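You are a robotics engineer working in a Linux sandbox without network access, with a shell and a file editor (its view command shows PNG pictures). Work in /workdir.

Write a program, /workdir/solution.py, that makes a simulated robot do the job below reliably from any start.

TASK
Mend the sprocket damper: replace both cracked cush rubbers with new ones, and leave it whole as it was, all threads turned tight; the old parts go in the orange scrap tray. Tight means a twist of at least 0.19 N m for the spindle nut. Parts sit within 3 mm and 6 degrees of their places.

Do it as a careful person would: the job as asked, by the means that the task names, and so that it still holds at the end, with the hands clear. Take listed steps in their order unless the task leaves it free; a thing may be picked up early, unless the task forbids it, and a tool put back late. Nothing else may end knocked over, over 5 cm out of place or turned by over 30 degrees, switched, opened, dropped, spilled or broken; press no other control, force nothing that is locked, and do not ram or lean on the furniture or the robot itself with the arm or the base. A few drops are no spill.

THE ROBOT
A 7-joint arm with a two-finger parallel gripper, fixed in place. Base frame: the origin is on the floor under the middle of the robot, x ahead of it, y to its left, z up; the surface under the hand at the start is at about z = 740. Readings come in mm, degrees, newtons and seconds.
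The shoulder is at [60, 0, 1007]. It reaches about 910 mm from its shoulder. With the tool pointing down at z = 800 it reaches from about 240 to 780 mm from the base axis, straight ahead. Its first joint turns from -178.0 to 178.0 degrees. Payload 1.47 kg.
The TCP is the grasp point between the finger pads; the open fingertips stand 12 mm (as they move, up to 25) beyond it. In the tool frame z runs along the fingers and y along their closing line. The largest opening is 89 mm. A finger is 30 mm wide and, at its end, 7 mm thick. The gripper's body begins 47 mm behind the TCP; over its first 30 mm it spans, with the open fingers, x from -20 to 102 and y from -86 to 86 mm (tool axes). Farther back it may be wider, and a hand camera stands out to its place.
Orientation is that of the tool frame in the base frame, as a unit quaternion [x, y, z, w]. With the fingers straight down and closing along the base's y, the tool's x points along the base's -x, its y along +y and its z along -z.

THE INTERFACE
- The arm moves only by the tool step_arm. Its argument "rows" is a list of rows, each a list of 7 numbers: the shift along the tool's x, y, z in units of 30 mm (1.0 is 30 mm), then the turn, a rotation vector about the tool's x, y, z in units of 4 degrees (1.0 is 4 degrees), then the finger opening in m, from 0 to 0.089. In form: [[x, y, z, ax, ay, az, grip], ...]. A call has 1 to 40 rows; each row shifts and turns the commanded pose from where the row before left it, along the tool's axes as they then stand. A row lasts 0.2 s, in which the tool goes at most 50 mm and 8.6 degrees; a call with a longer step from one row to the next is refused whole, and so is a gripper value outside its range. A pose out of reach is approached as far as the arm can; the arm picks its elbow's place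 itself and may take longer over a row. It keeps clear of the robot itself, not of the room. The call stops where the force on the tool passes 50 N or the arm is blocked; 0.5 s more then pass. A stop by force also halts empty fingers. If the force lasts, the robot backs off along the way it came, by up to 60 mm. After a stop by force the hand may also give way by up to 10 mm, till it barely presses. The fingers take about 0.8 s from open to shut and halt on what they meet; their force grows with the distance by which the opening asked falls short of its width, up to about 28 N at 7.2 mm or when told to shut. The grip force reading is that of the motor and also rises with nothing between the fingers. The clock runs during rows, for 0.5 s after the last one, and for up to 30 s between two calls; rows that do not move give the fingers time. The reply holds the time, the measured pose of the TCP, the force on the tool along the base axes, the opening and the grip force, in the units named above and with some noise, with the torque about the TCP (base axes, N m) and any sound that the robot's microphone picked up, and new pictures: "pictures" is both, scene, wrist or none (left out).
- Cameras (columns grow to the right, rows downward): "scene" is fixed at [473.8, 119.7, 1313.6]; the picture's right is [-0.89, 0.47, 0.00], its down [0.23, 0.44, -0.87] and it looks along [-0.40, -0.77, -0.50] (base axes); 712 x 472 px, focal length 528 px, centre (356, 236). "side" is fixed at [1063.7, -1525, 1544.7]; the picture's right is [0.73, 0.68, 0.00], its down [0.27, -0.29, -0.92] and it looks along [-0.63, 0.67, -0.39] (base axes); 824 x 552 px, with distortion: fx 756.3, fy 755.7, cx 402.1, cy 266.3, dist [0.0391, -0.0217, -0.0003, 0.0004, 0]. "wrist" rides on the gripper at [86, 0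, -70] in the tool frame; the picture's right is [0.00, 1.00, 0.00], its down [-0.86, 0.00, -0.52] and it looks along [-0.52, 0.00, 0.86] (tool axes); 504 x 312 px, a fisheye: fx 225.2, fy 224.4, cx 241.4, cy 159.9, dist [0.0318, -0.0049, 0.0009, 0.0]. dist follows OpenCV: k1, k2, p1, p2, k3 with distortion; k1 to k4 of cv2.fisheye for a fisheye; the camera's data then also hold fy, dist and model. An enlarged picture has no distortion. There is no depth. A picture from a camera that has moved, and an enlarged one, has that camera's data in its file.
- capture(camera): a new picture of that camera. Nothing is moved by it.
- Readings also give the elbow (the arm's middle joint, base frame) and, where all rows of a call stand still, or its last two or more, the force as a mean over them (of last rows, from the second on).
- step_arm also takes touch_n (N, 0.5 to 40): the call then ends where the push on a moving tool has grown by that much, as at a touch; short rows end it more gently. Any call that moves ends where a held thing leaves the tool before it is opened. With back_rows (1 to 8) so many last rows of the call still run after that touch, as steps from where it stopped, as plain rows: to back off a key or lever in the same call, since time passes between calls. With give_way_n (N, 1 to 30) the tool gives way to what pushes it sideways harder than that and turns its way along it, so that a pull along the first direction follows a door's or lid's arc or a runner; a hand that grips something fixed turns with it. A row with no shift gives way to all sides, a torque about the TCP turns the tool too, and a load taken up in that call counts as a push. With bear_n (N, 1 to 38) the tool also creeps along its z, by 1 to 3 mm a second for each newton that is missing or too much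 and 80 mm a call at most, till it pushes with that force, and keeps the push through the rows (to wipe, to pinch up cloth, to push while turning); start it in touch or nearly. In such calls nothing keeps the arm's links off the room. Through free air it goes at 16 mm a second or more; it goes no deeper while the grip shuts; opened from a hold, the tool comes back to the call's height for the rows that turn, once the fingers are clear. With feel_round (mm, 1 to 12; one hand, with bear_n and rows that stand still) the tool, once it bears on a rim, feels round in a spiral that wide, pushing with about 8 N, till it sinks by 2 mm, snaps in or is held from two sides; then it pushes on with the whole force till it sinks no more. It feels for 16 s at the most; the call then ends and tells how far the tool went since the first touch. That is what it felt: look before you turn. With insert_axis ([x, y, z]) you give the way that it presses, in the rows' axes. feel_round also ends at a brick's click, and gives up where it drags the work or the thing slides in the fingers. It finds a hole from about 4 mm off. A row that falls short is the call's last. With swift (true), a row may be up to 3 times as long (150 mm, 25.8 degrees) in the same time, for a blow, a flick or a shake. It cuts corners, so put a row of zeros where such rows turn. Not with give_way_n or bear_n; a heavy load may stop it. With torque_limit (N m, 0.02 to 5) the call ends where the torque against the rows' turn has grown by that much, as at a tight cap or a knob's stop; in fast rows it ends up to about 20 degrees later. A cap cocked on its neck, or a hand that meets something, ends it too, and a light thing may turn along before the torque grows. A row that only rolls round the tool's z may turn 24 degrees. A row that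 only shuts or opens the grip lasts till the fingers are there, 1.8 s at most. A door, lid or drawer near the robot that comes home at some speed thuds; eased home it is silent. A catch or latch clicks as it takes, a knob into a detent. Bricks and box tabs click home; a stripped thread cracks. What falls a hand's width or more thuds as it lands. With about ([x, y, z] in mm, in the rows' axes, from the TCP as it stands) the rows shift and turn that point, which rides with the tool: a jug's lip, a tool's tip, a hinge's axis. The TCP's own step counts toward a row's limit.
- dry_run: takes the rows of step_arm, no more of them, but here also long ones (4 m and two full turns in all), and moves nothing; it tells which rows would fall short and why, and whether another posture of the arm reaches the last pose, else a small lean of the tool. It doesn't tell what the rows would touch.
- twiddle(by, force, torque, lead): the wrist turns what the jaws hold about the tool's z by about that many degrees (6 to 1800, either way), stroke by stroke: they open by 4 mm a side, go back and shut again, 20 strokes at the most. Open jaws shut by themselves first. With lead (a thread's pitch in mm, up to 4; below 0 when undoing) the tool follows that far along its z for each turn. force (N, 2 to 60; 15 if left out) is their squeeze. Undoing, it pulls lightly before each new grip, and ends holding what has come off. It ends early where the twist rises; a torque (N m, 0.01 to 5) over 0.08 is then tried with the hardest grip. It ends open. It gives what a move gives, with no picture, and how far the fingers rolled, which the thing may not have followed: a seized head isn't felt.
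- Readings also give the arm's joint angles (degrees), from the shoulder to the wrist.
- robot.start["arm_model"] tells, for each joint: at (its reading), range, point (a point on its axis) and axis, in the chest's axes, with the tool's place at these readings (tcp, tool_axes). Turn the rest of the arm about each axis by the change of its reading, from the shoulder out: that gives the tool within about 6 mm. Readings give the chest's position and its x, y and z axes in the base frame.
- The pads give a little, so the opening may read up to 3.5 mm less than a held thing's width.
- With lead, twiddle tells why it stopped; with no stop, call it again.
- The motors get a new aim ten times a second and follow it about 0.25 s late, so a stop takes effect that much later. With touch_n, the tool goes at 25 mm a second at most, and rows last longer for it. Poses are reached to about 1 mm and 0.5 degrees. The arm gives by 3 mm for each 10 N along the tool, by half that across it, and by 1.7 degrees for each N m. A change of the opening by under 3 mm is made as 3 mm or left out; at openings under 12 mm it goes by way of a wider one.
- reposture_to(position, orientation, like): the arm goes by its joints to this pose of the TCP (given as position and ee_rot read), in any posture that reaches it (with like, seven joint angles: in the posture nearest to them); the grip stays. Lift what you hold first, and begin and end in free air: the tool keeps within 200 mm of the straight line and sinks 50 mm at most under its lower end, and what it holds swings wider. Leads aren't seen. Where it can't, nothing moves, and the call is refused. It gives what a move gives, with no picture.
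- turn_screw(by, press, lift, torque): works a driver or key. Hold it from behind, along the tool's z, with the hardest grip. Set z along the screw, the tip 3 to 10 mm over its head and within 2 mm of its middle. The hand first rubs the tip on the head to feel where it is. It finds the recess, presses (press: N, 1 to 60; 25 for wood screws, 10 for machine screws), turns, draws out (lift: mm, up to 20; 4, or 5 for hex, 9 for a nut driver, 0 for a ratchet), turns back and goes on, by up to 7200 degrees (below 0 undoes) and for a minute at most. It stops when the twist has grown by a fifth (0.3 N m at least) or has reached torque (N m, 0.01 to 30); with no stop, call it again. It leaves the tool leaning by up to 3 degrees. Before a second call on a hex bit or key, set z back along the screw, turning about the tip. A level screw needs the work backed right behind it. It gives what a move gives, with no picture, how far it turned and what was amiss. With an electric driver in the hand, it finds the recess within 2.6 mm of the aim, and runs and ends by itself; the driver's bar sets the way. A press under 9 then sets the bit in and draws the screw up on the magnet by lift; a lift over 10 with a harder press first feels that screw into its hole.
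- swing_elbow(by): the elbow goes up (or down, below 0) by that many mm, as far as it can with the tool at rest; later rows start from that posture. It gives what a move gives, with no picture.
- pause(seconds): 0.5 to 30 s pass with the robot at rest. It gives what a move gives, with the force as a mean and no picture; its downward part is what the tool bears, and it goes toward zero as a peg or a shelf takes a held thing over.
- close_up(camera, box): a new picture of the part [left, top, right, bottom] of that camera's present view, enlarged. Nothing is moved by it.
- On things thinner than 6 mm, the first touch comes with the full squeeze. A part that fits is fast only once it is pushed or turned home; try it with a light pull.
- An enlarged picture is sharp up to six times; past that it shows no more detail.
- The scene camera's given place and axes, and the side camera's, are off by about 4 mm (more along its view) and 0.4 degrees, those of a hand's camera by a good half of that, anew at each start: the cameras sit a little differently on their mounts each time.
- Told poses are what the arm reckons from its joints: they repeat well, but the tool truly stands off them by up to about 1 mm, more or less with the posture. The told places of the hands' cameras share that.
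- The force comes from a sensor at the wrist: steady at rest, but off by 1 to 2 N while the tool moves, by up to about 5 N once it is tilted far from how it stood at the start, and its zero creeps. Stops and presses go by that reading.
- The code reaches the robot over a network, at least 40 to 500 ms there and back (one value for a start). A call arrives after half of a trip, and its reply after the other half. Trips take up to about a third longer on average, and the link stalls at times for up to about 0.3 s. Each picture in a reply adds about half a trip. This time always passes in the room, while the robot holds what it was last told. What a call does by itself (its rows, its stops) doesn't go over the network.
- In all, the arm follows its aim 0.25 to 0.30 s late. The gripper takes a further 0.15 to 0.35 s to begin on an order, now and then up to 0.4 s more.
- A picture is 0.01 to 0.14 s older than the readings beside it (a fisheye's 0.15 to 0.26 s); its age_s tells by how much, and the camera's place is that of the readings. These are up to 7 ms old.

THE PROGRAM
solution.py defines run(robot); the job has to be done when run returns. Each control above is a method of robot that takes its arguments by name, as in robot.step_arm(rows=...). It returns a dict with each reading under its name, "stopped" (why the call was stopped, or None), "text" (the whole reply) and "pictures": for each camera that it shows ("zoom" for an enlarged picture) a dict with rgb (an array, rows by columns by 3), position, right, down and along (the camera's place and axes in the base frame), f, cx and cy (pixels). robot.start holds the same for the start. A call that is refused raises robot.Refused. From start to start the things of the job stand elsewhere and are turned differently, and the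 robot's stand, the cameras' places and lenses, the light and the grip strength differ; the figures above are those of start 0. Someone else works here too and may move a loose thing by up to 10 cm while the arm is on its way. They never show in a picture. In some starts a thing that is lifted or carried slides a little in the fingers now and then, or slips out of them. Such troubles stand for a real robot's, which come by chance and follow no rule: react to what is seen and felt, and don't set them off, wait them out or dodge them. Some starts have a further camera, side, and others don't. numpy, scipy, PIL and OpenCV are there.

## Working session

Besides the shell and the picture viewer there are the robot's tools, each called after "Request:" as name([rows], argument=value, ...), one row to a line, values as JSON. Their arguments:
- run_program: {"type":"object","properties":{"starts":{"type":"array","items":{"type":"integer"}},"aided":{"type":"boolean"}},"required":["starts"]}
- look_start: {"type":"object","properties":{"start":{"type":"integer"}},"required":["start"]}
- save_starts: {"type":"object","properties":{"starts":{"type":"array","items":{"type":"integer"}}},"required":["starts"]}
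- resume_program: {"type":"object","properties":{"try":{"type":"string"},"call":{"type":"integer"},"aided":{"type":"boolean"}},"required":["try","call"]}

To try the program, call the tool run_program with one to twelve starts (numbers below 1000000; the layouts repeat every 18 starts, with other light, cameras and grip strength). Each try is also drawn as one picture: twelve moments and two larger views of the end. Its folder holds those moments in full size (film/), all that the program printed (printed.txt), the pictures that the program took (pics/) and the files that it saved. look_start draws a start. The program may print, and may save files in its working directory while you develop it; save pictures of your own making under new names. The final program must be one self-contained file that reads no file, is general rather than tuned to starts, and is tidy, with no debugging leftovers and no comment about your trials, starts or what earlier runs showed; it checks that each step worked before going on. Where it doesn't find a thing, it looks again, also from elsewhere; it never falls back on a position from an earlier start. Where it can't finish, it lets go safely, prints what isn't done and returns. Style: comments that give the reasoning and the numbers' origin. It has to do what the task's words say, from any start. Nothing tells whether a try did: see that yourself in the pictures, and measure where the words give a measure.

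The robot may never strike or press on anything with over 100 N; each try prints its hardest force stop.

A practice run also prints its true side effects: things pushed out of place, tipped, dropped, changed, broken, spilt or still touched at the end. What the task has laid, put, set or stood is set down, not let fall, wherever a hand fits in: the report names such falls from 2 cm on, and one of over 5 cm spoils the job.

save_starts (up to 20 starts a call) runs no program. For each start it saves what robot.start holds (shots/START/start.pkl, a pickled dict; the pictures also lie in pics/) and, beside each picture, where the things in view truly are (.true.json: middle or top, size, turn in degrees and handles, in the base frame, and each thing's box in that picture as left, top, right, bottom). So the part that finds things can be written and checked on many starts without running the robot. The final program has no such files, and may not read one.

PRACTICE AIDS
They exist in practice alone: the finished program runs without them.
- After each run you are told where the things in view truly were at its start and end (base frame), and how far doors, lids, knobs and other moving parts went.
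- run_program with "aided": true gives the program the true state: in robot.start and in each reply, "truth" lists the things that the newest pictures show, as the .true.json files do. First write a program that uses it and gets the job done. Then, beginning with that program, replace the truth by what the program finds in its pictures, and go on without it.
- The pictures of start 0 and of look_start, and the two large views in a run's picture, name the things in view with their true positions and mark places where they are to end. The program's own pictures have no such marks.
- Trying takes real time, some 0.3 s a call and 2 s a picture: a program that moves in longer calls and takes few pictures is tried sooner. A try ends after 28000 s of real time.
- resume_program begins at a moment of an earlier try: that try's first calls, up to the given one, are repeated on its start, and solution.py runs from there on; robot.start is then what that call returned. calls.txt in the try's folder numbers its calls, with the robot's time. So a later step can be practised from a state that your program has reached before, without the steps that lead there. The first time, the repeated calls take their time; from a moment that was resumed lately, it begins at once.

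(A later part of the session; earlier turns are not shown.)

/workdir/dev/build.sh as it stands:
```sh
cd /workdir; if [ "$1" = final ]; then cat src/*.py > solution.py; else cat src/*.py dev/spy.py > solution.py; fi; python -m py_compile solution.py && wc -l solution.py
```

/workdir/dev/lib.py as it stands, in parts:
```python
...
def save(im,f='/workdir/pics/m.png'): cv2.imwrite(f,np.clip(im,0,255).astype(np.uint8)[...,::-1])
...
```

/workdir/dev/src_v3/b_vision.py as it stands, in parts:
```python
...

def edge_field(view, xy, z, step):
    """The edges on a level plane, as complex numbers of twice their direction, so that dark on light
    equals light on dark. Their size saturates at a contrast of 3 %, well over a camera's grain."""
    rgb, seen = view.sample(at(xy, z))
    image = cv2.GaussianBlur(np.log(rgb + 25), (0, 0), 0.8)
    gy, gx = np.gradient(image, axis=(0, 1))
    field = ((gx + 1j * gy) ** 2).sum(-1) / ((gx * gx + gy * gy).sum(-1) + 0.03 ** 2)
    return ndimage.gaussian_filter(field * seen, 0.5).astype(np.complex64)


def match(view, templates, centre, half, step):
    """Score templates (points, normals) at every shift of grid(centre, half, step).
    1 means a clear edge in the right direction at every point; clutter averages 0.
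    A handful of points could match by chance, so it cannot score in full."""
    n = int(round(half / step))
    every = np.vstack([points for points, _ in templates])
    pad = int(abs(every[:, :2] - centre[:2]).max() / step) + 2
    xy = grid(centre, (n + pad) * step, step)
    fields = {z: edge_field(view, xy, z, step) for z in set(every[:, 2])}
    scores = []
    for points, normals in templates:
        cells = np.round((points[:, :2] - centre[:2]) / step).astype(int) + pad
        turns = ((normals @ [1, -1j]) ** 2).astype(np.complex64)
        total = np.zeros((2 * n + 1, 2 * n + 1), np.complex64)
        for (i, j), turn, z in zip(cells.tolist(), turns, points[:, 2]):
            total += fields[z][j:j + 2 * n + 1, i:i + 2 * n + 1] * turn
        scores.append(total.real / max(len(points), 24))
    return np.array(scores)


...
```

Request:
run_program(starts=[148,149,150,151,152,153,154,155,156,157,158,159])

```text
start 148: the program ran to its end; ended at 1032 s after 331 calls; force stops 0; side effects: none; picture: runs/047_start148/film.png
truly, at the start (base frame, mm): black cush rubber middle [-41.0, -548.0, 753.0], turned 71.0 degrees; black cush rubber middle [145.0, -561.0, 819.0], turned -135.0 degrees; black cush rubber middle [-128.0, -630.0, 753.0], turned 127.0 degrees; black cush rubber middle [132.0, -644.0, 819.0], turned -135.0 degrees; sprocket carrier middle [152.0, -605.0, 840.0], turned -135.0 degrees; wheel spacer middle [152.0, -605.0, 874.0], turned -135.0 degrees; spindle washer middle [152.0, -605.0, 884.0], turned -135.0 degrees; spindle nut middle [152.0, -605.0, 893.0], turned -135.0 degrees; cracked cush rubber middle [191.0, -585.0, 819.0], turned -135.0 degrees; cracked cush rubber middle [109.0, -598.0, 819.0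], turned -135.0 degrees; w scrap top [35.0, -743.0, 744.0], turned -146.0 degrees; orange scrap tray middle [35.0, -743.0, 755.0], turned -146.0 degrees
truly, at the end (base frame, mm): black cush rubber middle [191.0, -585.0, 819.0], turned 41.0 degrees; black cush rubber middle [145.0, -561.0, 819.0], turned -135.0 degrees; black cush rubber middle [109.0, -598.0, 819.0], turned 93.0 degrees; black cush rubber middle [132.0, -644.0, 819.0], turned -135.0 degrees; sprocket carrier middle [152.0, -605.0, 840.0], turned -135.0 degrees; wheel spacer middle [152.0, -604.0, 874.0], turned -115.0 degrees; spindle washer middle [152.0, -605.0, 884.0], turned -113.0 degrees; spindle nut middle [152.0, -605.0, 893.0], turned -71.0 degrees; cracked cush rubber middle [47.0, -715.0, 757.0], turned -45.0 degrees; cracked cush rubber middle [4.0, -743.0, 757.0], turned -71.0 degrees; w scrap top [35.0, -744.0, 744.0], turned -146.0 degrees; orange scrap tray middle [35.0, -744.0, 755.0], turned -146.0 degrees; sprocket damper leaflet middle [306.0, -745.0, 873.0], turned -135.0 degrees
carrier: it slipped out of the fingers
Done: both rubbers are replaced, the nut is tight, and the old rubbers are in the tray.

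start 149: the program ran to its end; ended at 928 s after 303 calls; force stops 0; side effects: none; picture: runs/047_start149/film.png
truly, at the start (base frame, mm): black cush rubber middle [228.0, -327.0, 753.0], turned 54.0 degrees; black cush rubber middle [506.0, -400.0, 819.0], turned 180.0 degrees; black cush rubber middle [284.0, -313.0, 753.0], turned 163.0 degrees; sprocket carrier middle [480.0, -435.0, 840.0], turned 180.0 degrees; wheel spacer middle [480.0, -435.0, 874.0], turned 180.0 degrees; spindle washer middle [480.0, -435.0, 884.0], turned 180.0 degrees; spindle nut middle [480.0, -435.0, 893.0], turned 180.0 degrees; cracked cush rubber middle [522.0, -449.0, 819.0], turned 180.0 degrees; cracked cush rubber middle [454.0, -399.0, 819.0], turned 180.0 degrees; w scrap top [276.0, -471.0, 744.0], turned 168.0 degrees; orange scrap tray middle [276.0, -471.0, 755.0], turned 168.0 degrees
truly, at the end (base frame, mm): black cush rubber middle [522.0, -449.0, 819.0], turned 32.0 degrees; black cush rubber middle [506.0, -400.0, 819.0], turned 180.0 degrees; black cush rubber middle [455.0, -400.0, 819.0], turned 152.0 degrees; sprocket carrier middle [480.0, -435.0, 840.0], turned 179.0 degrees; wheel spacer middle [480.0, -435.0, 874.0], turned -178.0 degrees; spindle washer middle [480.0, -435.0, 884.0], turned -132.0 degrees; spindle nut middle [480.0, -435.0, 893.0], turned -67.0 degrees; cracked cush rubber middle [252.0, -468.0, 757.0], turned 153.0 degrees; cracked cush rubber middle [303.0, -479.0, 757.0], turned 9.0 degrees; w scrap top [276.0, -471.0, 744.0], turned 168.0 degrees; orange scrap tray middle [276.0, -471.0, 755.0], turned 168.0 degrees; sprocket damper leaflet middle [519.0, -652.0, 873.0], turned -180.0 degrees
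Done: both rubbers are replaced, the nut is tight, and the old rubbers are in the tray.

start 150: the program ran to its end; ended at 1033 s after 308 calls; force stops 0; side effects: none; picture: runs/047_start150/film.png
truly, at the start (base frame, mm): black cush rubber middle [431.0, 4.0, 753.0], turned 173.0 degrees; black cush rubber middle [549.0, 256.0, 819.0], turned -90.0 degrees; black cush rubber middle [437.0, 262.0, 753.0], turned 141.0 degrees; black cush rubber middle [599.0, 188.0, 819.0], turned -90.0 degrees; sprocket carrier middle [585.0, 230.0, 840.0], turned -90.0 degrees; wheel spacer middle [585.0, 230.0, 874.0], turned -90.0 degrees; spindle washer middle [585.0, 230.0, 884.0], turned -90.0 degrees; spindle nut middle [585.0, 230.0, 893.0], turned -90.0 degrees; cracked cush rubber middle [599.0, 272.0, 819.0], turned -90.0 degrees; cracked cush rubber middle [549.0, 204.0, 819.0], turned -90.0 degrees; w scrap top [586.0, 35.0, 744.0], turned -79.0 degrees
truly, at the end (base frame, mm): black cush rubber middle [599.0, 272.0, 819.0], turned 175.0 degrees; black cush rubber middle [549.0, 256.0, 819.0], turned -90.0 degrees; black cush rubber middle [550.0, 204.0, 819.0], turned 108.0 degrees; black cush rubber middle [599.0, 188.0, 819.0], turned -90.0 degrees; sprocket carrier middle [585.0, 230.0, 840.0], turned -90.0 degrees; wheel spacer middle [585.0, 230.0, 874.0], turned -45.0 degrees; spindle washer middle [585.0, 230.0, 884.0], turned 125.0 degrees; spindle nut middle [585.0, 230.0, 893.0], turned 12.0 degrees; cracked cush rubber middle [594.0, 10.0, 757.0], turned -91.0 degrees; cracked cush rubber middle [583.0, 62.0, 757.0], turned -55.0 degrees; w scrap top [586.0, 35.0, 744.0], turned -79.0 degrees; orange scrap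 tray middle [586.0, 35.0, 755.0], turned -79.0 degrees; sprocket damper leaflet middle [793.0, 236.0, 873.0], turned -89.0 degrees
Done: both rubbers are replaced, the nut is tight, and the old rubbers are in the tray.

start 151: the program ran to its end; ended at 1001 s after 368 calls; force stops 0; side effects: none; picture: runs/047_start151/film.png
truly, at the start (base frame, mm): black cush rubber middle [291.0, 327.0, 753.0], turned 165.0 degrees; black cush rubber middle [399.0, 506.0, 819.0], turned -90.0 degrees; black cush rubber middle [244.0, 215.0, 753.0], turned 167.0 degrees; black cush rubber middle [449.0, 438.0, 819.0], turned -90.0 degrees; sprocket carrier middle [435.0, 480.0, 840.0], turned -90.0 degrees; wheel spacer middle [435.0, 480.0, 874.0], turned -90.0 degrees; spindle washer middle [435.0, 480.0, 884.0], turned -90.0 degrees; spindle nut middle [435.0, 480.0, 893.0], turned -90.0 degrees; cracked cush rubber middle [449.0, 522.0, 819.0], turned -90.0 degrees; cracked cush rubber middle [399.0, 454.0, 819.0], turned -90.0 degrees; w scrap top [448.0, 292.0, 744.0], turned 123.0 degrees; orange scrap tray middle [448.0, 292.0, 755.0], turned 123.0 degrees
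truly, at the end (base frame, mm): black cush rubber middle [449.0, 522.0, 819.0], turned 147.0 degrees; black cush rubber middle [399.0, 506.0, 819.0], turned -90.0 degrees; black cush rubber middle [400.0, 455.0, 819.0], turned 173.0 degrees; sprocket carrier middle [435.0, 480.0, 840.0], turned -91.0 degrees; wheel spacer middle [435.0, 480.0, 874.0], turned -105.0 degrees; spindle washer middle [435.0, 480.0, 884.0], turned -97.0 degrees; spindle nut middle [435.0, 480.0, 893.0], turned 9.0 degrees; cracked cush rubber middle [461.0, 274.0, 757.0], turned 109.0 degrees; cracked cush rubber middle [443.0, 318.0, 757.0], turned 139.0 degrees; w scrap top [448.0, 292.0, 744.0], turned 123.0 degrees; orange scrap tray middle [448.0, 292.0, 755.0], turned 123.0 degrees; sprocket damper leaflet middle [647.0, 525.0, 873.0], turned -90.0 degrees
spacer: it slipped out of the fingers
new rubber: the fingers shut to 0.0 mm
Done: both rubbers are replaced, the nut is tight, and the old rubbers are in the tray.

start 152: the program ran to its end; ended at 887 s after 297 calls; force stops 0; side effects: none; picture: runs/047_start152/film.png
truly, at the start (base frame, mm): black cush rubber middle [276.0, 302.0, 753.0], turned 135.0 degrees; black cush rubber middle [399.0, 506.0, 819.0], turned -90.0 degrees; black cush rubber middle [272.0, 422.0, 753.0], turned 170.0 degrees; sprocket carrier middle [435.0, 480.0, 840.0], turned -90.0 degrees; wheel spacer middle [435.0, 480.0, 874.0], turned -90.0 degrees; spindle washer middle [435.0, 480.0, 884.0], turned -90.0 degrees; spindle nut middle [435.0, 480.0, 893.0], turned -90.0 degrees; cracked cush rubber middle [449.0, 522.0, 819.0], turned -90.0 degrees; cracked cush rubber middle [399.0, 454.0, 819.0], turned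 -90.0 degrees; w scrap top [437.0, 254.0, 744.0], turned -88.0 degrees; orange scrap tray middle [437.0, 254.0, 755.0], turned -88.0 degrees
truly, at the end (base frame, mm): black cush rubber middle [400.0, 454.0, 819.0], turned 101.0 degrees; black cush rubber middle [399.0, 506.0, 819.0], turned -90.0 degrees; black cush rubber middle [448.0, 522.0, 819.0], turned 176.0 degrees; sprocket carrier middle [435.0, 480.0, 840.0], turned -91.0 degrees; wheel spacer middle [435.0, 480.0, 874.0], turned -131.0 degrees; spindle washer middle [435.0, 480.0, 884.0], turned -46.0 degrees; spindle nut middle [435.0, 480.0, 893.0], turned -96.0 degrees; cracked cush rubber middle [438.0, 226.0, 757.0], turned 82.0 degrees; cracked cush rubber middle [438.0, 284.0, 757.0], turned -62.0 degrees; w scrap top [437.0, 254.0, 744.0], turned -88.0 degrees; orange scrap tray middle [437.0, 254.0, 755.0], turned -88.0 degrees; sprocket damper leaflet middle [635.0, 479.0, 873.0], turned -88.0 degrees
Done: both rubbers are replaced, the nut is tight, and the old rubbers are in the tray.

start 153: the program ran to its end; ended at 892 s after 304 calls; force stops 0; side effects: none; picture: runs/047_start153/film.png
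truly, at the start (base frame, mm): black cush rubber middle [324.0, 432.0, 753.0], turned -77.0 degrees; black cush rubber middle [44.0, 549.0, 819.0], turned 0.0 degrees; black cush rubber middle [158.0, 460.0, 753.0], turned -71.0 degrees; black cush rubber middle [112.0, 599.0, 819.0], turned 0.0 degrees; sprocket carrier middle [70.0, 585.0, 840.0], turned 0.0 degrees; wheel spacer middle [70.0, 585.0, 874.0], turned 0.0 degrees; spindle washer middle [70.0, 585.0, 884.0], turned 0.0 degrees; spindle nut middle [70.0, 585.0, 893.0], turned 0.0 degrees; cracked cush rubber middle [28.0, 599.0, 819.0], turned 0.0 degrees; cracked cush rubber middle [96.0, 549.0, 819.0], turned 0.0 degrees; w scrap top [280.0, 559.0, 744.0], turned -131.0 degrees; orange scrap tray middle [280.0, 559.0, 755.0], turned -131.0 degrees
truly, at the end (base frame, mm): black cush rubber middle [96.0, 550.0, 819.0], turned -112.0 degrees; black cush rubber middle [44.0, 549.0, 819.0], turned 0.0 degrees; black cush rubber middle [28.0, 599.0, 819.0], turned -20.0 degrees; black cush rubber middle [112.0, 599.0, 819.0], turned 0.0 degrees; sprocket carrier middle [70.0, 585.0, 840.0], turned 0.0 degrees; wheel spacer middle [69.0, 585.0, 874.0], turned 3.0 degrees; spindle washer middle [70.0, 585.0, 884.0], turned -14.0 degrees; spindle nut middle [70.0, 585.0, 893.0], turned 98.0 degrees; cracked cush rubber middle [263.0, 542.0, 757.0], turned 95.0 degrees; cracked cush rubber middle [297.0, 581.0, 757.0], turned 72.0 degrees; w scrap top [280.0, 559.0, 744.0], turned -131.0 degrees; orange scrap tray middle [280.0, 559.0, 755.0], turned -131.0 degrees; sprocket damper leaflet middle [70.0, 801.0, 873.0], turned 0.0 degrees
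Done: both rubbers are replaced, the nut is tight, and the old rubbers are in the tray.

start 154: the program ran to its end; ended at 984 s after 331 calls; force stops 0; side effects: none; picture: runs/047_start154/film.png
truly, at the start (base frame, mm): black cush rubber middle [496.0, 107.0, 753.0], turned -139.0 degrees; black cush rubber middle [549.0, 256.0, 819.0], turned -90.0 degrees; black cush rubber middle [658.0, 126.0, 753.0], turned 6.0 degrees; black cush rubber middle [599.0, 188.0, 819.0], turned -90.0 degrees; sprocket carrier middle [585.0, 230.0, 840.0], turned -90.0 degrees; wheel spacer middle [585.0, 230.0, 874.0], turned -90.0 degrees; spindle washer middle [585.0, 230.0, 884.0], turned -90.0 degrees; spindle nut middle [585.0, 230.0, 893.0], turned -90.0 degrees; cracked cush rubber middle [549.0, 204.0, 819.0], turned -90.0 degrees; w scrap top [605.0, 6.0, 744.0], turned -104.0 degrees; orange scrap tray middle [605.0, 6.0, 755.0], turned -104.0 degrees
truly, at the end (base frame, mm): black cush rubber middle [599.0, 272.0, 819.0], turned -114.0 degrees; black cush rubber middle [549.0, 256.0, 819.0], turned -90.0 degrees; black cush rubber middle [550.0, 204.0, 819.0], turned -29.0 degrees; black cush rubber middle [599.0, 188.0, 819.0], turned -90.0 degrees; sprocket carrier middle [585.0, 230.0, 840.0], turned -91.0 degrees; wheel spacer middle [585.0, 230.0, 874.0], turned -88.0 degrees; spindle washer middle [585.0, 230.0, 884.0], turned -107.0 degrees; spindle nut middle [585.0, 230.0, 893.0], turned 83.0 degrees; cracked cush rubber middle [599.0, -18.0, 757.0], turned 64.0 degrees; cracked cush rubber middle [615.0, 34.0, 757.0], turned -81.0 degrees; w scrap top [605.0, 6.0, 744.0], turned -104.0 degrees; orange scrap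 tray middle [605.0, 6.0, 755.0], turned -104.0 degrees; sprocket damper leaflet middle [794.0, 265.0, 873.0], turned -88.0 degrees
nut: the fingers shut to 0.0 mm
Done: both rubbers are replaced, the nut is tight, and the old rubbers are in the tray.

start 155: the program ran to its end; ended at 894 s after 312 calls; force stops 0; side effects: none; picture: runs/047_start155/film.png
truly, at the start (base frame, mm): black cush rubber middle [435.0, 201.0, 753.0], turned -90.0 degrees; black cush rubber middle [656.0, 150.0, 819.0], turned 180.0 degrees; black cush rubber middle [469.0, 267.0, 753.0], turned 115.0 degrees; sprocket carrier middle [630.0, 115.0, 840.0], turned 180.0 degrees; wheel spacer middle [630.0, 115.0, 874.0], turned 180.0 degrees; spindle washer middle [630.0, 115.0, 884.0], turned 180.0 degrees; spindle nut middle [630.0, 115.0, 893.0], turned 180.0 degrees; cracked cush rubber middle [672.0, 101.0, 819.0], turned 180.0 degrees; cracked cush rubber middle [604.0, 150.0, 819.0], turned 180.0 degrees; w scrap top [445.0, 91.0, 744.0], turned -173.0 degrees; orange scrap tray middle [445.0, 91.0, 755.0], turned -173.0 degrees
truly, at the end (base frame, mm): black cush rubber middle [673.0, 101.0, 819.0], turned -63.0 degrees; black cush rubber middle [656.0, 150.0, 819.0], turned 180.0 degrees; black cush rubber middle [605.0, 151.0, 819.0], turned 77.0 degrees; sprocket carrier middle [630.0, 115.0, 840.0], turned 180.0 degrees; wheel spacer middle [629.0, 115.0, 874.0], turned 179.0 degrees; spindle washer middle [630.0, 115.0, 884.0], turned -170.0 degrees; spindle nut middle [630.0, 115.0, 893.0], turned -148.0 degrees; cracked cush rubber middle [476.0, 84.0, 757.0], turned 172.0 degrees; cracked cush rubber middle [422.0, 89.0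, 757.0], turned -90.0 degrees; w scrap top [445.0, 91.0, 744.0], turned -173.0 degrees; orange scrap tray middle [445.0, 91.0, 755.0], turned -173.0 degrees; sprocket damper leaflet middle [645.0, -89.0, 873.0], turned 178.0 degrees
Done: both rubbers are replaced, the nut is tight, and the old rubbers are in the tray.

start 156: the program ran to its end; ended at 1095 s after 378 calls; force stops 0; side effects: none; picture: runs/047_start156/film.png
truly, at the start (base frame, mm): black cush rubber middle [388.0, -40.0, 753.0], turned 107.0 degrees; black cush rubber middle [535.0, -322.0, 819.0], turned 135.0 degrees; black cush rubber middle [423.0, -80.0, 753.0], turned -134.0 degrees; black cush rubber middle [452.0, -309.0, 819.0], turned 135.0 degrees; sprocket carrier middle [492.0, -329.0, 840.0], turned 135.0 degrees; wheel spacer middle [492.0, -329.0, 874.0], turned 135.0 degrees; spindle washer middle [492.0, -329.0, 884.0], turned 135.0 degrees; spindle nut middle [492.0, -329.0, 893.0], turned 135.0 degrees; cracked cush rubber middle [511.0, -368.0, 819.0], turned 135.0 degrees; cracked cush rubber middle [498.0, -285.0, 819.0], turned 135.0 degrees; w scrap top [356.0, -173.0, 744.0], turned 140.0 degrees; orange scrap tray middle [356.0, -173.0, 755.0], turned 140.0 degrees
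truly, at the end (base frame, mm): black cush rubber middle [512.0, -368.0, 819.0], turned 141.0 degrees; black cush rubber middle [535.0, -322.0, 819.0], turned 135.0 degrees; black cush rubber middle [499.0, -286.0, 819.0], turned 176.0 degrees; black cush rubber middle [452.0, -309.0, 819.0], turned 135.0 degrees; sprocket carrier middle [492.0, -329.0, 840.0], turned 135.0 degrees; wheel spacer middle [491.0, -328.0, 874.0], turned 62.0 degrees; spindle washer middle [491.0, -329.0, 884.0], turned 52.0 degrees; spindle nut middle [492.0, -329.0, 893.0], turned -17.0 degrees; cracked cush rubber middle [335.0, -155.0, 757.0], turned 125.0 degrees; cracked cush rubber middle [376.0, -189.0, 757.0], turned -16.0 degrees; w scrap top [356.0, -173.0, 744.0], turned 140.0 degrees; orange scrap tray middle [356.0, -173.0, 755.0], turned 140.0 degrees; sprocket damper leaflet middle [349.0, -487.0, 873.0], turned 135.0 degrees
carrier: it slipped out of the fingers
spacer: it slipped out of the fingers
Done: both rubbers are replaced, the nut is tight, and the old rubbers are in the tray.

start 157: the program ran to its end; ended at 869 s after 297 calls; force stops 0; side effects: none; picture: runs/047_start157/film.png
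truly, at the start (base frame, mm): black cush rubber middle [348.0, 343.0, 753.0], turned -135.0 degrees; black cush rubber middle [449.0, 356.0, 819.0], turned -90.0 degrees; black cush rubber middle [323.0, 153.0, 753.0], turned -39.0 degrees; black cush rubber middle [499.0, 288.0, 819.0], turned -90.0 degrees; sprocket carrier middle [485.0, 330.0, 840.0], turned -90.0 degrees; wheel spacer middle [485.0, 330.0, 874.0], turned -90.0 degrees; spindle washer middle [485.0, 330.0, 884.0], turned -90.0 degrees; spindle nut middle [485.0, 330.0, 893.0], turned -90.0 degrees; cracked cush rubber middle [499.0, 372.0, 819.0], turned -90.0 degrees; cracked cush rubber middle [449.0, 304.0, 819.0], turned -90.0 degrees; w scrap top [461.0, 143.0, 744.0], turned 111.0 degrees; sprocket damper leaflet middle [699.0, 314.0, 873.0], turned -91.0 degrees; orange scrap tray middle [461.0, 143.0, 755.0], turned 111.0 degrees
truly, at the end (base frame, mm): black cush rubber middle [499.0, 372.0, 819.0], turned -154.0 degrees; black cush rubber middle [449.0, 356.0, 819.0], turned -90.0 degrees; black cush rubber middle [449.0, 304.0, 819.0], turned -74.0 degrees; black cush rubber middle [499.0, 288.0, 819.0], turned -90.0 degrees; sprocket carrier middle [485.0, 330.0, 840.0], turned -90.0 degrees; wheel spacer middle [485.0, 330.0, 874.0], turned -121.0 degrees; spindle washer middle [485.0, 330.0, 884.0], turned -92.0 degrees; spindle nut middle [485.0, 330.0, 893.0], turned 143.0 degrees; cracked cush rubber middle [472.0, 121.0, 757.0], turned -83.0 degrees; cracked cush rubber middle [443.0, 166.0, 757.0], turned -45.0 degrees; w scrap top [461.0, 143.0, 744.0], turned 111.0 degrees; orange scrap tray middle [461.0, 143.0, 755.0], turned 111.0 degrees; sprocket damper leaflet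 middle [699.0, 314.0, 873.0], turned -91.0 degrees
Done: both rubbers are replaced, the nut is tight, and the old rubbers are in the tray.

start 158: the program ran to its end; ended at 942 s after 335 calls; force stops 0; side effects: none; picture: runs/047_start158/film.png
truly, at the start (base frame, mm): black cush rubber middle [46.0, -606.0, 753.0], turned 17.0 degrees; black cush rubber middle [216.0, -561.0, 819.0], turned -135.0 degrees; black cush rubber middle [-67.0, -697.0, 753.0], turned -89.0 degrees; sprocket carrier middle [223.0, -605.0, 840.0], turned -135.0 degrees; wheel spacer middle [223.0, -605.0, 874.0], turned -135.0 degrees; spindle washer middle [223.0, -605.0, 884.0], turned -135.0 degrees; spindle nut middle [223.0, -605.0, 893.0], turned -135.0 degrees; cracked cush rubber middle [262.0, -585.0, 819.0], turned -135.0 degrees; cracked cush rubber middle [179.0, -598.0, 819.0], turned -135.0 degrees; w scrap top [62.0, -756.0, 744.0], turned -43.0 degrees
truly, at the end (base frame, mm): black cush rubber middle [262.0, -585.0, 819.0], turned -18.0 degrees; black cush rubber middle [216.0, -561.0, 819.0], turned -135.0 degrees; black cush rubber middle [179.0, -598.0, 819.0], turned 32.0 degrees; sprocket carrier middle [223.0, -605.0, 840.0], turned -136.0 degrees; wheel spacer middle [223.0, -604.0, 874.0], turned -108.0 degrees; spindle washer middle [222.0, -604.0, 884.0], turned 174.0 degrees; spindle nut middle [223.0, -605.0, 893.0], turned -1.0 degrees; cracked cush rubber middle [58.0, -724.0, 757.0], turned -45.0 degrees; cracked cush rubber middle [95.0, -759.0, 757.0], turned -65.0 degrees; w scrap top [63.0, -755.0, 744.0], turned -43.0 degrees; orange scrap tray middle [63.0, -755.0, 755.0], turned -43.0 degrees; sprocket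 damper leaflet middle [347.0, -773.0, 873.0], turned -137.0 degrees
nut: the fingers shut to 0.0 mm
Done: both rubbers are replaced, the nut is tight, and the old rubbers are in the tray.

start 159: the program ran to its end; ended at 875 s after 308 calls; force stops 0; side effects: none; picture: runs/047_start159/film.png
truly, at the start (base frame, mm): black cush rubber middle [665.0, 247.0, 753.0], turned 84.0 degrees; black cush rubber middle [656.0, 150.0, 819.0], turned 180.0 degrees; black cush rubber middle [500.0, 211.0, 753.0], turned 103.0 degrees; black cush rubber middle [588.0, 101.0, 819.0], turned 180.0 degrees; sprocket carrier middle [630.0, 115.0, 840.0], turned 180.0 degrees; wheel spacer middle [630.0, 115.0, 874.0], turned 180.0 degrees; spindle washer middle [630.0, 115.0, 884.0], turned 180.0 degrees; spindle nut middle [630.0, 115.0, 893.0], turned 180.0 degrees; cracked cush rubber middle [672.0, 101.0, 819.0], turned 180.0 degrees; cracked cush rubber middle [604.0, 150.0, 819.0], turned 180.0 degrees; w scrap top [441.0, 94.0, 744.0], turned 16.0 degrees; orange scrap tray middle [441.0, 94.0, 755.0], turned 16.0 degrees; sprocket damper leaflet middle [618.0, -98.0, 873.0], turned 180.0 degrees
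truly, at the end (base frame, mm): black cush rubber middle [605.0, 151.0, 819.0], turned 174.0 degrees; black cush rubber middle [656.0, 150.0, 819.0], turned 180.0 degrees; black cush rubber middle [673.0, 101.0, 819.0], turned 120.0 degrees; black cush rubber middle [588.0, 101.0, 819.0], turned 180.0 degrees; sprocket carrier middle [630.0, 115.0, 840.0], turned -180.0 degrees; wheel spacer middle [630.0, 115.0, 874.0], turned 154.0 degrees; spindle washer middle [630.0, 115.0, 884.0], turned 96.0 degrees; spindle nut middle [630.0, 115.0, 893.0], turned 167.0 degrees; cracked cush rubber middle [472.0, 103.0, 757.0], turned -173.0 degrees; cracked cush rubber middle [419.0, 89.0, 757.0], turned 35.0 degrees; w scrap top [441.0, 94.0, 744.0], turned 16.0 degrees; orange scrap tray middle [441.0, 94.0, 755.0], turned 16.0 degrees; sprocket damper leaflet middle [618.0, -98.0, 873.0], turned 180.0 degrees
Done: both rubbers are replaced, the nut is tight, and the old rubbers are in the tray.
```

View /workdir/runs/047_start154/film.png

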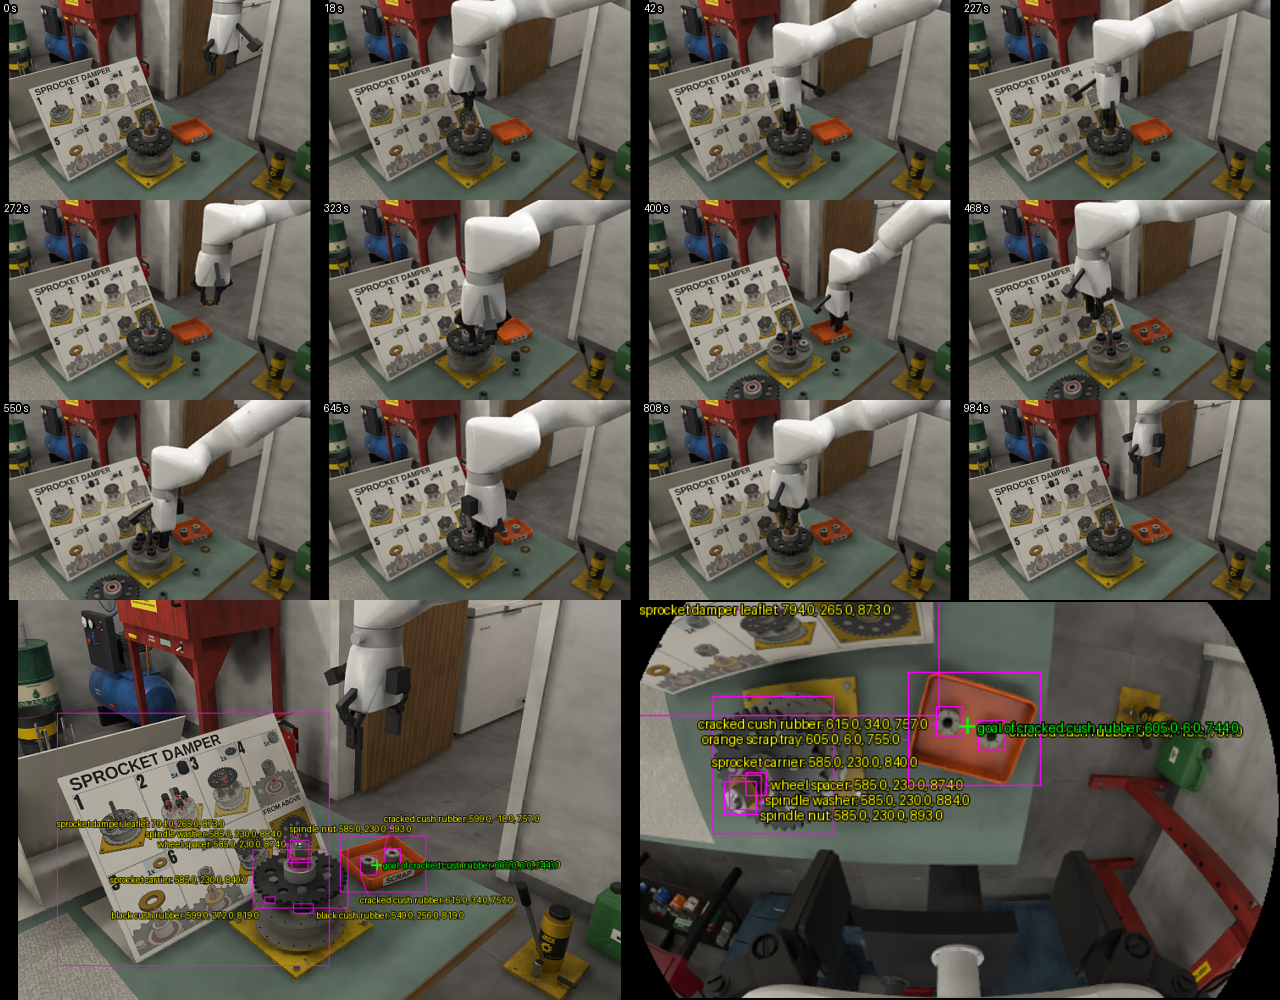

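```bash
cd /workdir && ls runs/047_start154 && ls runs/047_start154/pics | wc -l && grep -n -i twiddle runs/047_start1*/calls.txt | cut -c1-220 | tail -30; sed -n 1,5p runs/047_start154/calls.txt | cut -c1-200
```

```text
calls.txt
film
film.png
pics
printed.txt
solution.py
92
runs/047_start155/calls.txt:295:295 813.3 s twiddle
runs/047_start155/calls.txt:296:296 873.4 s twiddle
runs/047_start156/calls.txt:34:34 100.5 s twiddle
runs/047_start156/calls.txt:35:35 163.0 s twiddle
runs/047_start156/calls.txt:36:36 224.5 s twiddle
runs/047_start156/calls.txt:37:37 243.2 s twiddle
runs/047_start156/calls.txt:360:360 959.0 s twiddle
runs/047_start156/calls.txt:361:361 1013.5 s twiddle
runs/047_start156/calls.txt:362:362 1073.5 s twiddle
runs/047_start157/calls.txt:28:28 82.6 s twiddle
runs/047_start157/calls.txt:29:29 143.6 s twiddle
runs/047_start157/calls.txt:30:30 205.6 s twiddle
runs/047_start157/calls.txt:31:31 223.8 s twiddle
runs/047_start157/calls.txt:279:279 739.4 s twiddle
runs/047_start157/calls.txt:280:280 792.0 s twiddle
runs/047_start157/calls.txt:281:281 850.4 s twiddle
runs/047_start158/calls.txt:28:28 91.8 s twiddle
runs/047_start158/calls.txt:29:29 154.2 s twiddle
runs/047_start158/calls.txt:30:30 215.7 s twiddle
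runs/047_start158/calls.txt:31:31 233.4 s twiddle
runs/047_start158/calls.txt:314:314 809.3 s twiddle
runs/047_start158/calls.txt:315:315 859.5 s twiddle
runs/047_start158/calls.txt:316:316 918.2 s twiddle
runs/047_start159/calls.txt:31:31 88.3 s twiddle
runs/047_start159/calls.txt:32:32 152.2 s twiddle
runs/047_start159/calls.txt:33:33 217.3 s twiddle
runs/047_start159/calls.txt:34:34 225.6 s twiddle
runs/047_start159/calls.txt:290:290 745.9 s twiddle
runs/047_start159/calls.txt:291:291 795.6 s twiddle
runs/047_start159/calls.txt:292:292 855.3 s twiddle
1 1.6 s step_arm
2 3.9 s step_arm
3 6.2 s reposture_to
4 8.6 s step_arm
5 9.0 s close_up
```

```bash
cd /workdir && for s in 151 154 158; do echo == $s; ls runs/047_start$s/pics | grep png | tr '\n' ' '; echo; grep -n -E "close_up|capture" runs/047_start$s/calls.txt | awk '{printf "%s:%s ", $1,$2}' | sed 's/[0-9]*:\([0-9]*:\)/\1/g'; echo; done
```

```text
== 151
000_scene.png 000_side.png 000_wrist.png 005_zoom.png 012_wrist.png 013_zoom.png 014_zoom.png 017_wrist.png 018_zoom.png 019_zoom.png 021_wrist.png 022_zoom.png 023_zoom.png 026_wrist.png 027_zoom.png 028_zoom.png 051_zoom.png 074_zoom.png 092_zoom.png 095_zoom.png 098_zoom.png 101_zoom.png 105_zoom.png 108_zoom.png 111_zoom.png 126_zoom.png 144_zoom.png 148_zoom.png 152_zoom.png 155_zoom.png 166_wrist.png 174_zoom.png 187_wrist.png 196_zoom.png 200_zoom.png 232_zoom.png 242_wrist.png 245_zoom.png 248_zoom.png 251_zoom.png 254_zoom.png 257_zoom.png 261_zoom.png 264_zoom.png 295_zoom.png 316_zoom.png 319_zoom.png 322_zoom.png 325_zoom.png 347_zoom.png 368_zoom.png 396_wrist.png 399_zoom.png 402_zoom.png 
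4:8.2 10:17.2 11:17.3 12:17.4 14:20.9 15:20.9 16:21.0 18:24.5 19:24.6 20:24.6 22:28.1 23:28.2 24:28.3 42:246.6 62:282.7 78:313.9 81:318.7 84:323.6 87:328.1 90:333.0 93:337.9 96:341.6 109:366.7 126:397.4 130:402.5 133:407.3 136:412.2 146:430.1 154:443.2 166:465.9 174:479.1 178:486.0 208:542.9 217:562.6 220:567.7 223:572.4 226:577.2 229:581.1 232:586.0 235:590.9 238:596.3 268:648.0 287:692.7 290:697.6 293:702.5 296:706.6 317:745.5 337:780.5 361:992.5 364:994.6 367:997.5 
== 154
000_scene.png 000_side.png 000_wrist.png 006_zoom.png 014_wrist.png 015_zoom.png 016_zoom.png 019_wrist.png 020_zoom.png 021_zoom.png 023_wrist.png 025_zoom.png 026_zoom.png 028_wrist.png 029_zoom.png 031_zoom.png 053_zoom.png 071_zoom.png 092_zoom.png 111_zoom.png 116_zoom.png 119_zoom.png 122_zoom.png 133_wrist.png 142_zoom.png 155_wrist.png 164_zoom.png 168_zoom.png 200_zoom.png 231_zoom.png 255_zoom.png 258_zoom.png 261_zoom.png 264_zoom.png 284_zoom.png 308_zoom.png 315_zoom.png 318_zoom.png 321_zoom.png 325_zoom.png 328_zoom.png 331_zoom.png 334_zoom.png 359_wrist.png 362_zoom.png 365_zoom.png 
5:9.0 11:19.5 12:20.1 13:20.6 15:24.7 16:25.2 17:25.6 19:29.7 20:30.1 21:30.6 23:34.7 24:35.2 25:35.6 42:252.8 58:284.3 77:319.3 94:354.6 98:360.4 101:366.1 104:371.9 114:391.8 122:406.6 134:431.2 142:446.1 146:453.8 176:510.5 205:565.9 227:617.1 230:622.5 233:628.4 236:633.5 255:675.6 277:721.6 284:739.0 287:744.7 290:750.5 293:758.1 296:763.9 299:769.6 302:775.6 324:973.8 327:976.8 330:980.0 
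== 158
000_scene.png 000_side.png 000_wrist.png 002_zoom.png 010_wrist.png 011_zoom.png 012_zoom.png 015_wrist.png 016_zoom.png 017_zoom.png 019_wrist.png 020_zoom.png 021_zoom.png 024_wrist.png 025_zoom.png 026_zoom.png 050_zoom.png 067_zoom.png 086_zoom.png 106_zoom.png 110_zoom.png 114_zoom.png 117_zoom.png 128_wrist.png 131_wrist.png 139_zoom.png 151_wrist.png 155_wrist.png 163_zoom.png 167_zoom.png 198_zoom.png 230_zoom.png 252_zoom.png 255_zoom.png 258_zoom.png 261_zoom.png 281_zoom.png 306_zoom.png 313_zoom.png 316_zoom.png 319_zoom.png 323_zoom.png 326_zoom.png 329_zoom.png 332_zoom.png 358_wrist.png 361_wrist.png 364_zoom.png 367_zoom.png 
2:3.9 8:12.3 9:12.4 10:12.5 12:16.0 13:16.1 14:16.2 16:19.7 17:19.8 18:19.9 20:23.4 21:23.4 22:23.5 40:248.0 56:274.6 73:303.5 91:337.6 95:342.3 98:347.2 101:352.1 111:369.6 114:372.4 122:384.0 133:404.8 136:407.6 144:418.7 148:425.8 176:480.9 206:536.3 227:579.4 230:584.1 233:589.0 236:593.1 255:630.7 278:675.5 285:691.0 288:695.9 291:700.8 294:707.4 297:712.4 300:717.3 303:721.1 325:930.0 328:932.8 331:935.0 334:938.0 
```

```bash
cd /workdir && python - <<'E'
from PIL import Image, ImageDraw
rows=[('151',['232','245','248','251','254','264']),('154',['308','315','318','321','325','334']),('158',['306','313','316','319','323','332'])]
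W=250
im=Image.new('RGB',(W*6,W*3))
for r,(s,ns) in enumerate(rows):
    for c,n in enumerate(ns):
        p=Image.open(f'runs/047_start{s}/pics/{n}_zoom.png').convert('RGB').resize((W,W))
        ImageDraw.Draw(p).text((3,3),f'{s} {n}',fill=(255,255,0))
        im.paste(p,(c*W,r*W))
im.save('dev/empty_grips.png')
E
```

```text
(no output)
```

View /workdir/dev/empty_grips.png

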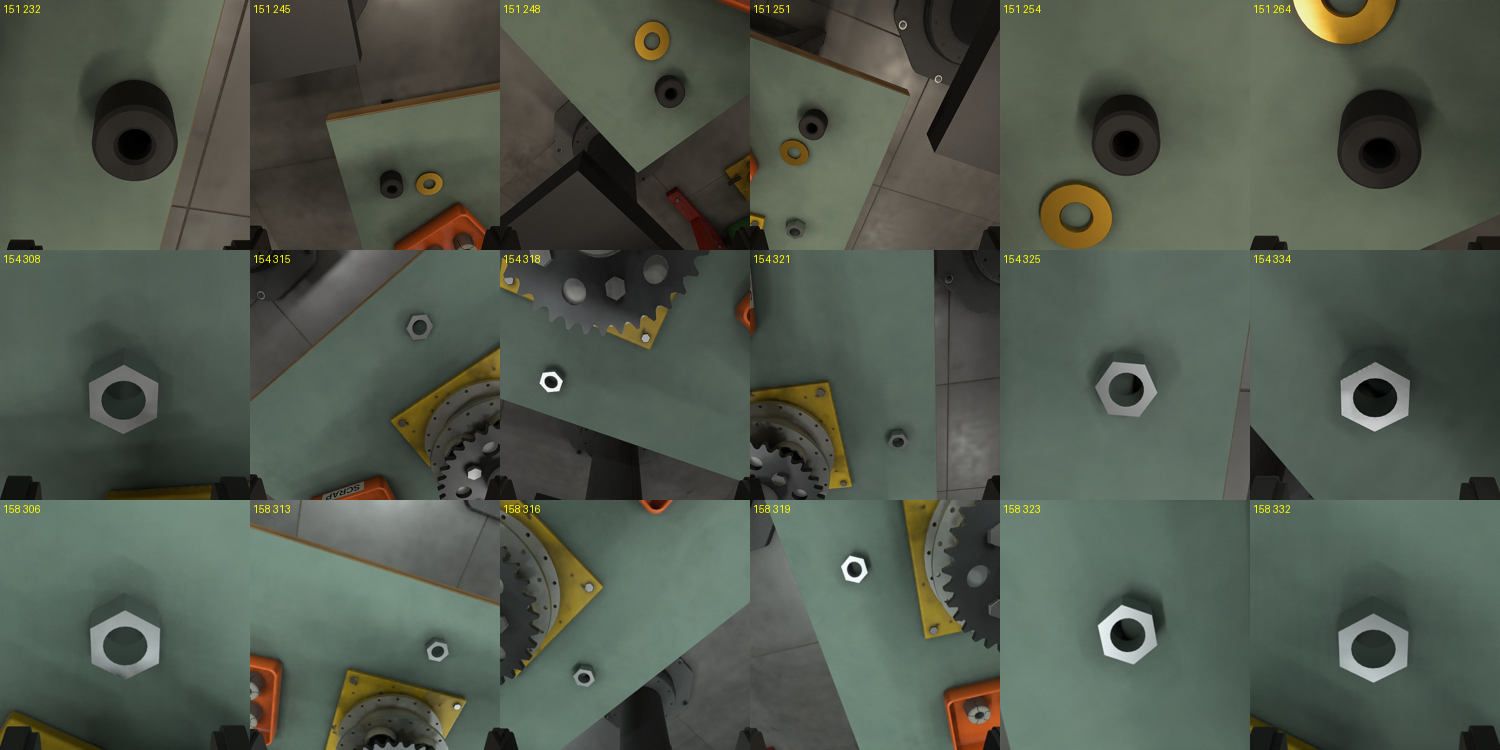

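```bash
cd /workdir && sed -i 's/def edge_field(view, xy, z, step):/def edge_field(view, xy, z):/; s/edge_field(view, xy, z, step) for z/edge_field(view, xy, z) for z/' src/b_vision.py && grep -n edge_field src/*.py && sh dev/build.sh final && diff solution.py runs/047_start148/solution.py; grep -h -i "rose to the torque" runs/046_start*/log.txt | cut -c1-330 | head -12
```

```text
src/b_vision.py:93:def edge_field(view, xy, z):
src/b_vision.py:111:    fields = {z: edge_field(view, xy, z) for z in set(every[:, 2])}
1622 solution.py
175c175
< def edge_field(view, xy, z):
---
> def edge_field(view, xy, z, step):
193c193
<     fields = {z: edge_field(view, xy, z) for z in set(every[:, 2])}
---
>     fields = {z: edge_field(view, xy, z, step) for z in set(every[:, 2])}
      #314 t940 twid 0 {'by': 720, 'lead': 1.5, 'torque': 0.35} [585.2, 230.7, 912.3] F [0.1, -0.5, 1.1] gap 36.3 0.1 q1 -2 q7 42.1 ez 1259 the twist at the wrist rose to the torque asked for fingers rolled: 681.0 | strokes: 7
      #316 t992 twid 0 {'by': 720, 'lead': 1.5, 'torque': 0.35} [629.4, 114.8, 912.5] F [-0.1, -0.3, -0.1] gap 36.4 0.0 q1 +5 q7 64.7 ez 1257 the twist at the wrist rose to the torque asked for fingers rolled: 673.0 | strokes: 6
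      #300 t871 twid 0 {'by': 720, 'lead': 1.5, 'torque': 0.35} [491.5, -326.8, 910.6] F [0.0, 0.1, 0.3] gap 36.4 0.0 q1 +13 q7 -10.2 ez 1272 the twist at the wrist rose to the torque asked for fingers rolled: 710.0 | strokes: 7
      #294 t875 twid 0 {'by': 720, 'lead': 1.5, 'torque': 0.35} [484.8, 330.7, 913.1] F [0.2, 0.7, 0.2] gap 36.4 0.1 q1 -16 q7 -0.4 ez 1275 the twist at the wrist rose to the torque asked for fingers rolled: 681.0 | strokes: 7
      #294 t852 twid 0 {'by': 720, 'lead': 1.5, 'torque': 0.35} [222.7, -605.4, 914.0] F [-0.6, 0.0, 0.3] gap 37.2 0.0 q1 +17 q7 31.2 ez 1210 the twist at the wrist rose to the torque asked for fingers rolled: 672.0 | strokes: 6
      #293 t911 twid 0 {'by': 720, 'lead': 1.5, 'torque': 0.35} [630.7, 114.6, 914.1] F [-0.1, -1.1, 0.0] gap 36.3 0.0 q1 +3 q7 52.7 ez 1249 the twist at the wrist rose to the torque asked for fingers rolled: 668.0 | strokes: 6
      #295 t904 twid 0 {'by': 720, 'lead': 1.5, 'torque': 0.35} [491.2, -398.7, 915.0] F [0.8, -0.3, 0.9] gap 36.7 0.1 q1 +28 q7 95.4 ez 1250 the twist at the wrist rose to the torque asked for fingers rolled: 675.0 | strokes: 6
      #309 t875 twid 0 {'by': 720, 'lead': 1.5, 'torque': 0.35} [329.9, 561.2, 912.5] F [-0.1, 0.5, -0.1] gap 36.3 0.1 q1 -6 q7 88.7 ez 1228 the twist at the wrist rose to the torque asked for fingers rolled: 673.0 | strokes: 6
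      #290 t839 twid 0 {'by': 720, 'lead': 1.5, 'torque': 0.35} [65.4, -580.8, 913.1] F [0.6, -0.2, -0.2] gap 36.3 0.0 q1 +28 q7 17.2 ez 1244 the twist at the wrist rose to the torque asked for fingers rolled: 681.0 | strokes: 7
      #294 t979 twid 0 {'by': 720, 'lead': 1.5, 'torque': 0.35} [480.8, -435.1, 912.5] F [-0.2, -0.7, -0.4] gap 37.2 0.1 q1 +17 q7 42.1 ez 1231 the twist at the wrist rose to the torque asked for fingers rolled: 676.0 | strokes: 6
      #286 t826 twid 0 {'by': 720, 'lead': 1.5, 'torque': 0.35} [463.8, 293.7, 912.9] F [-0.4, 0.5, 0.1] gap 36.4 0.1 q1 -14 q7 48.7 ez 1287 the twist at the wrist rose to the torque asked for fingers rolled: 675.0 | strokes: 7
      #344 t985 twid 0 {'by': 720, 'lead': 1.5, 'torque': 0.35} [490.7, -328.3, 914.7] F [-0.5, -0.5, 0.0] gap 36.5 0.0 q1 +17 q7 13.4 ez 1273 the twist at the wrist rose to the torque asked for fingers rolled: 675.0 | strokes: 7
```

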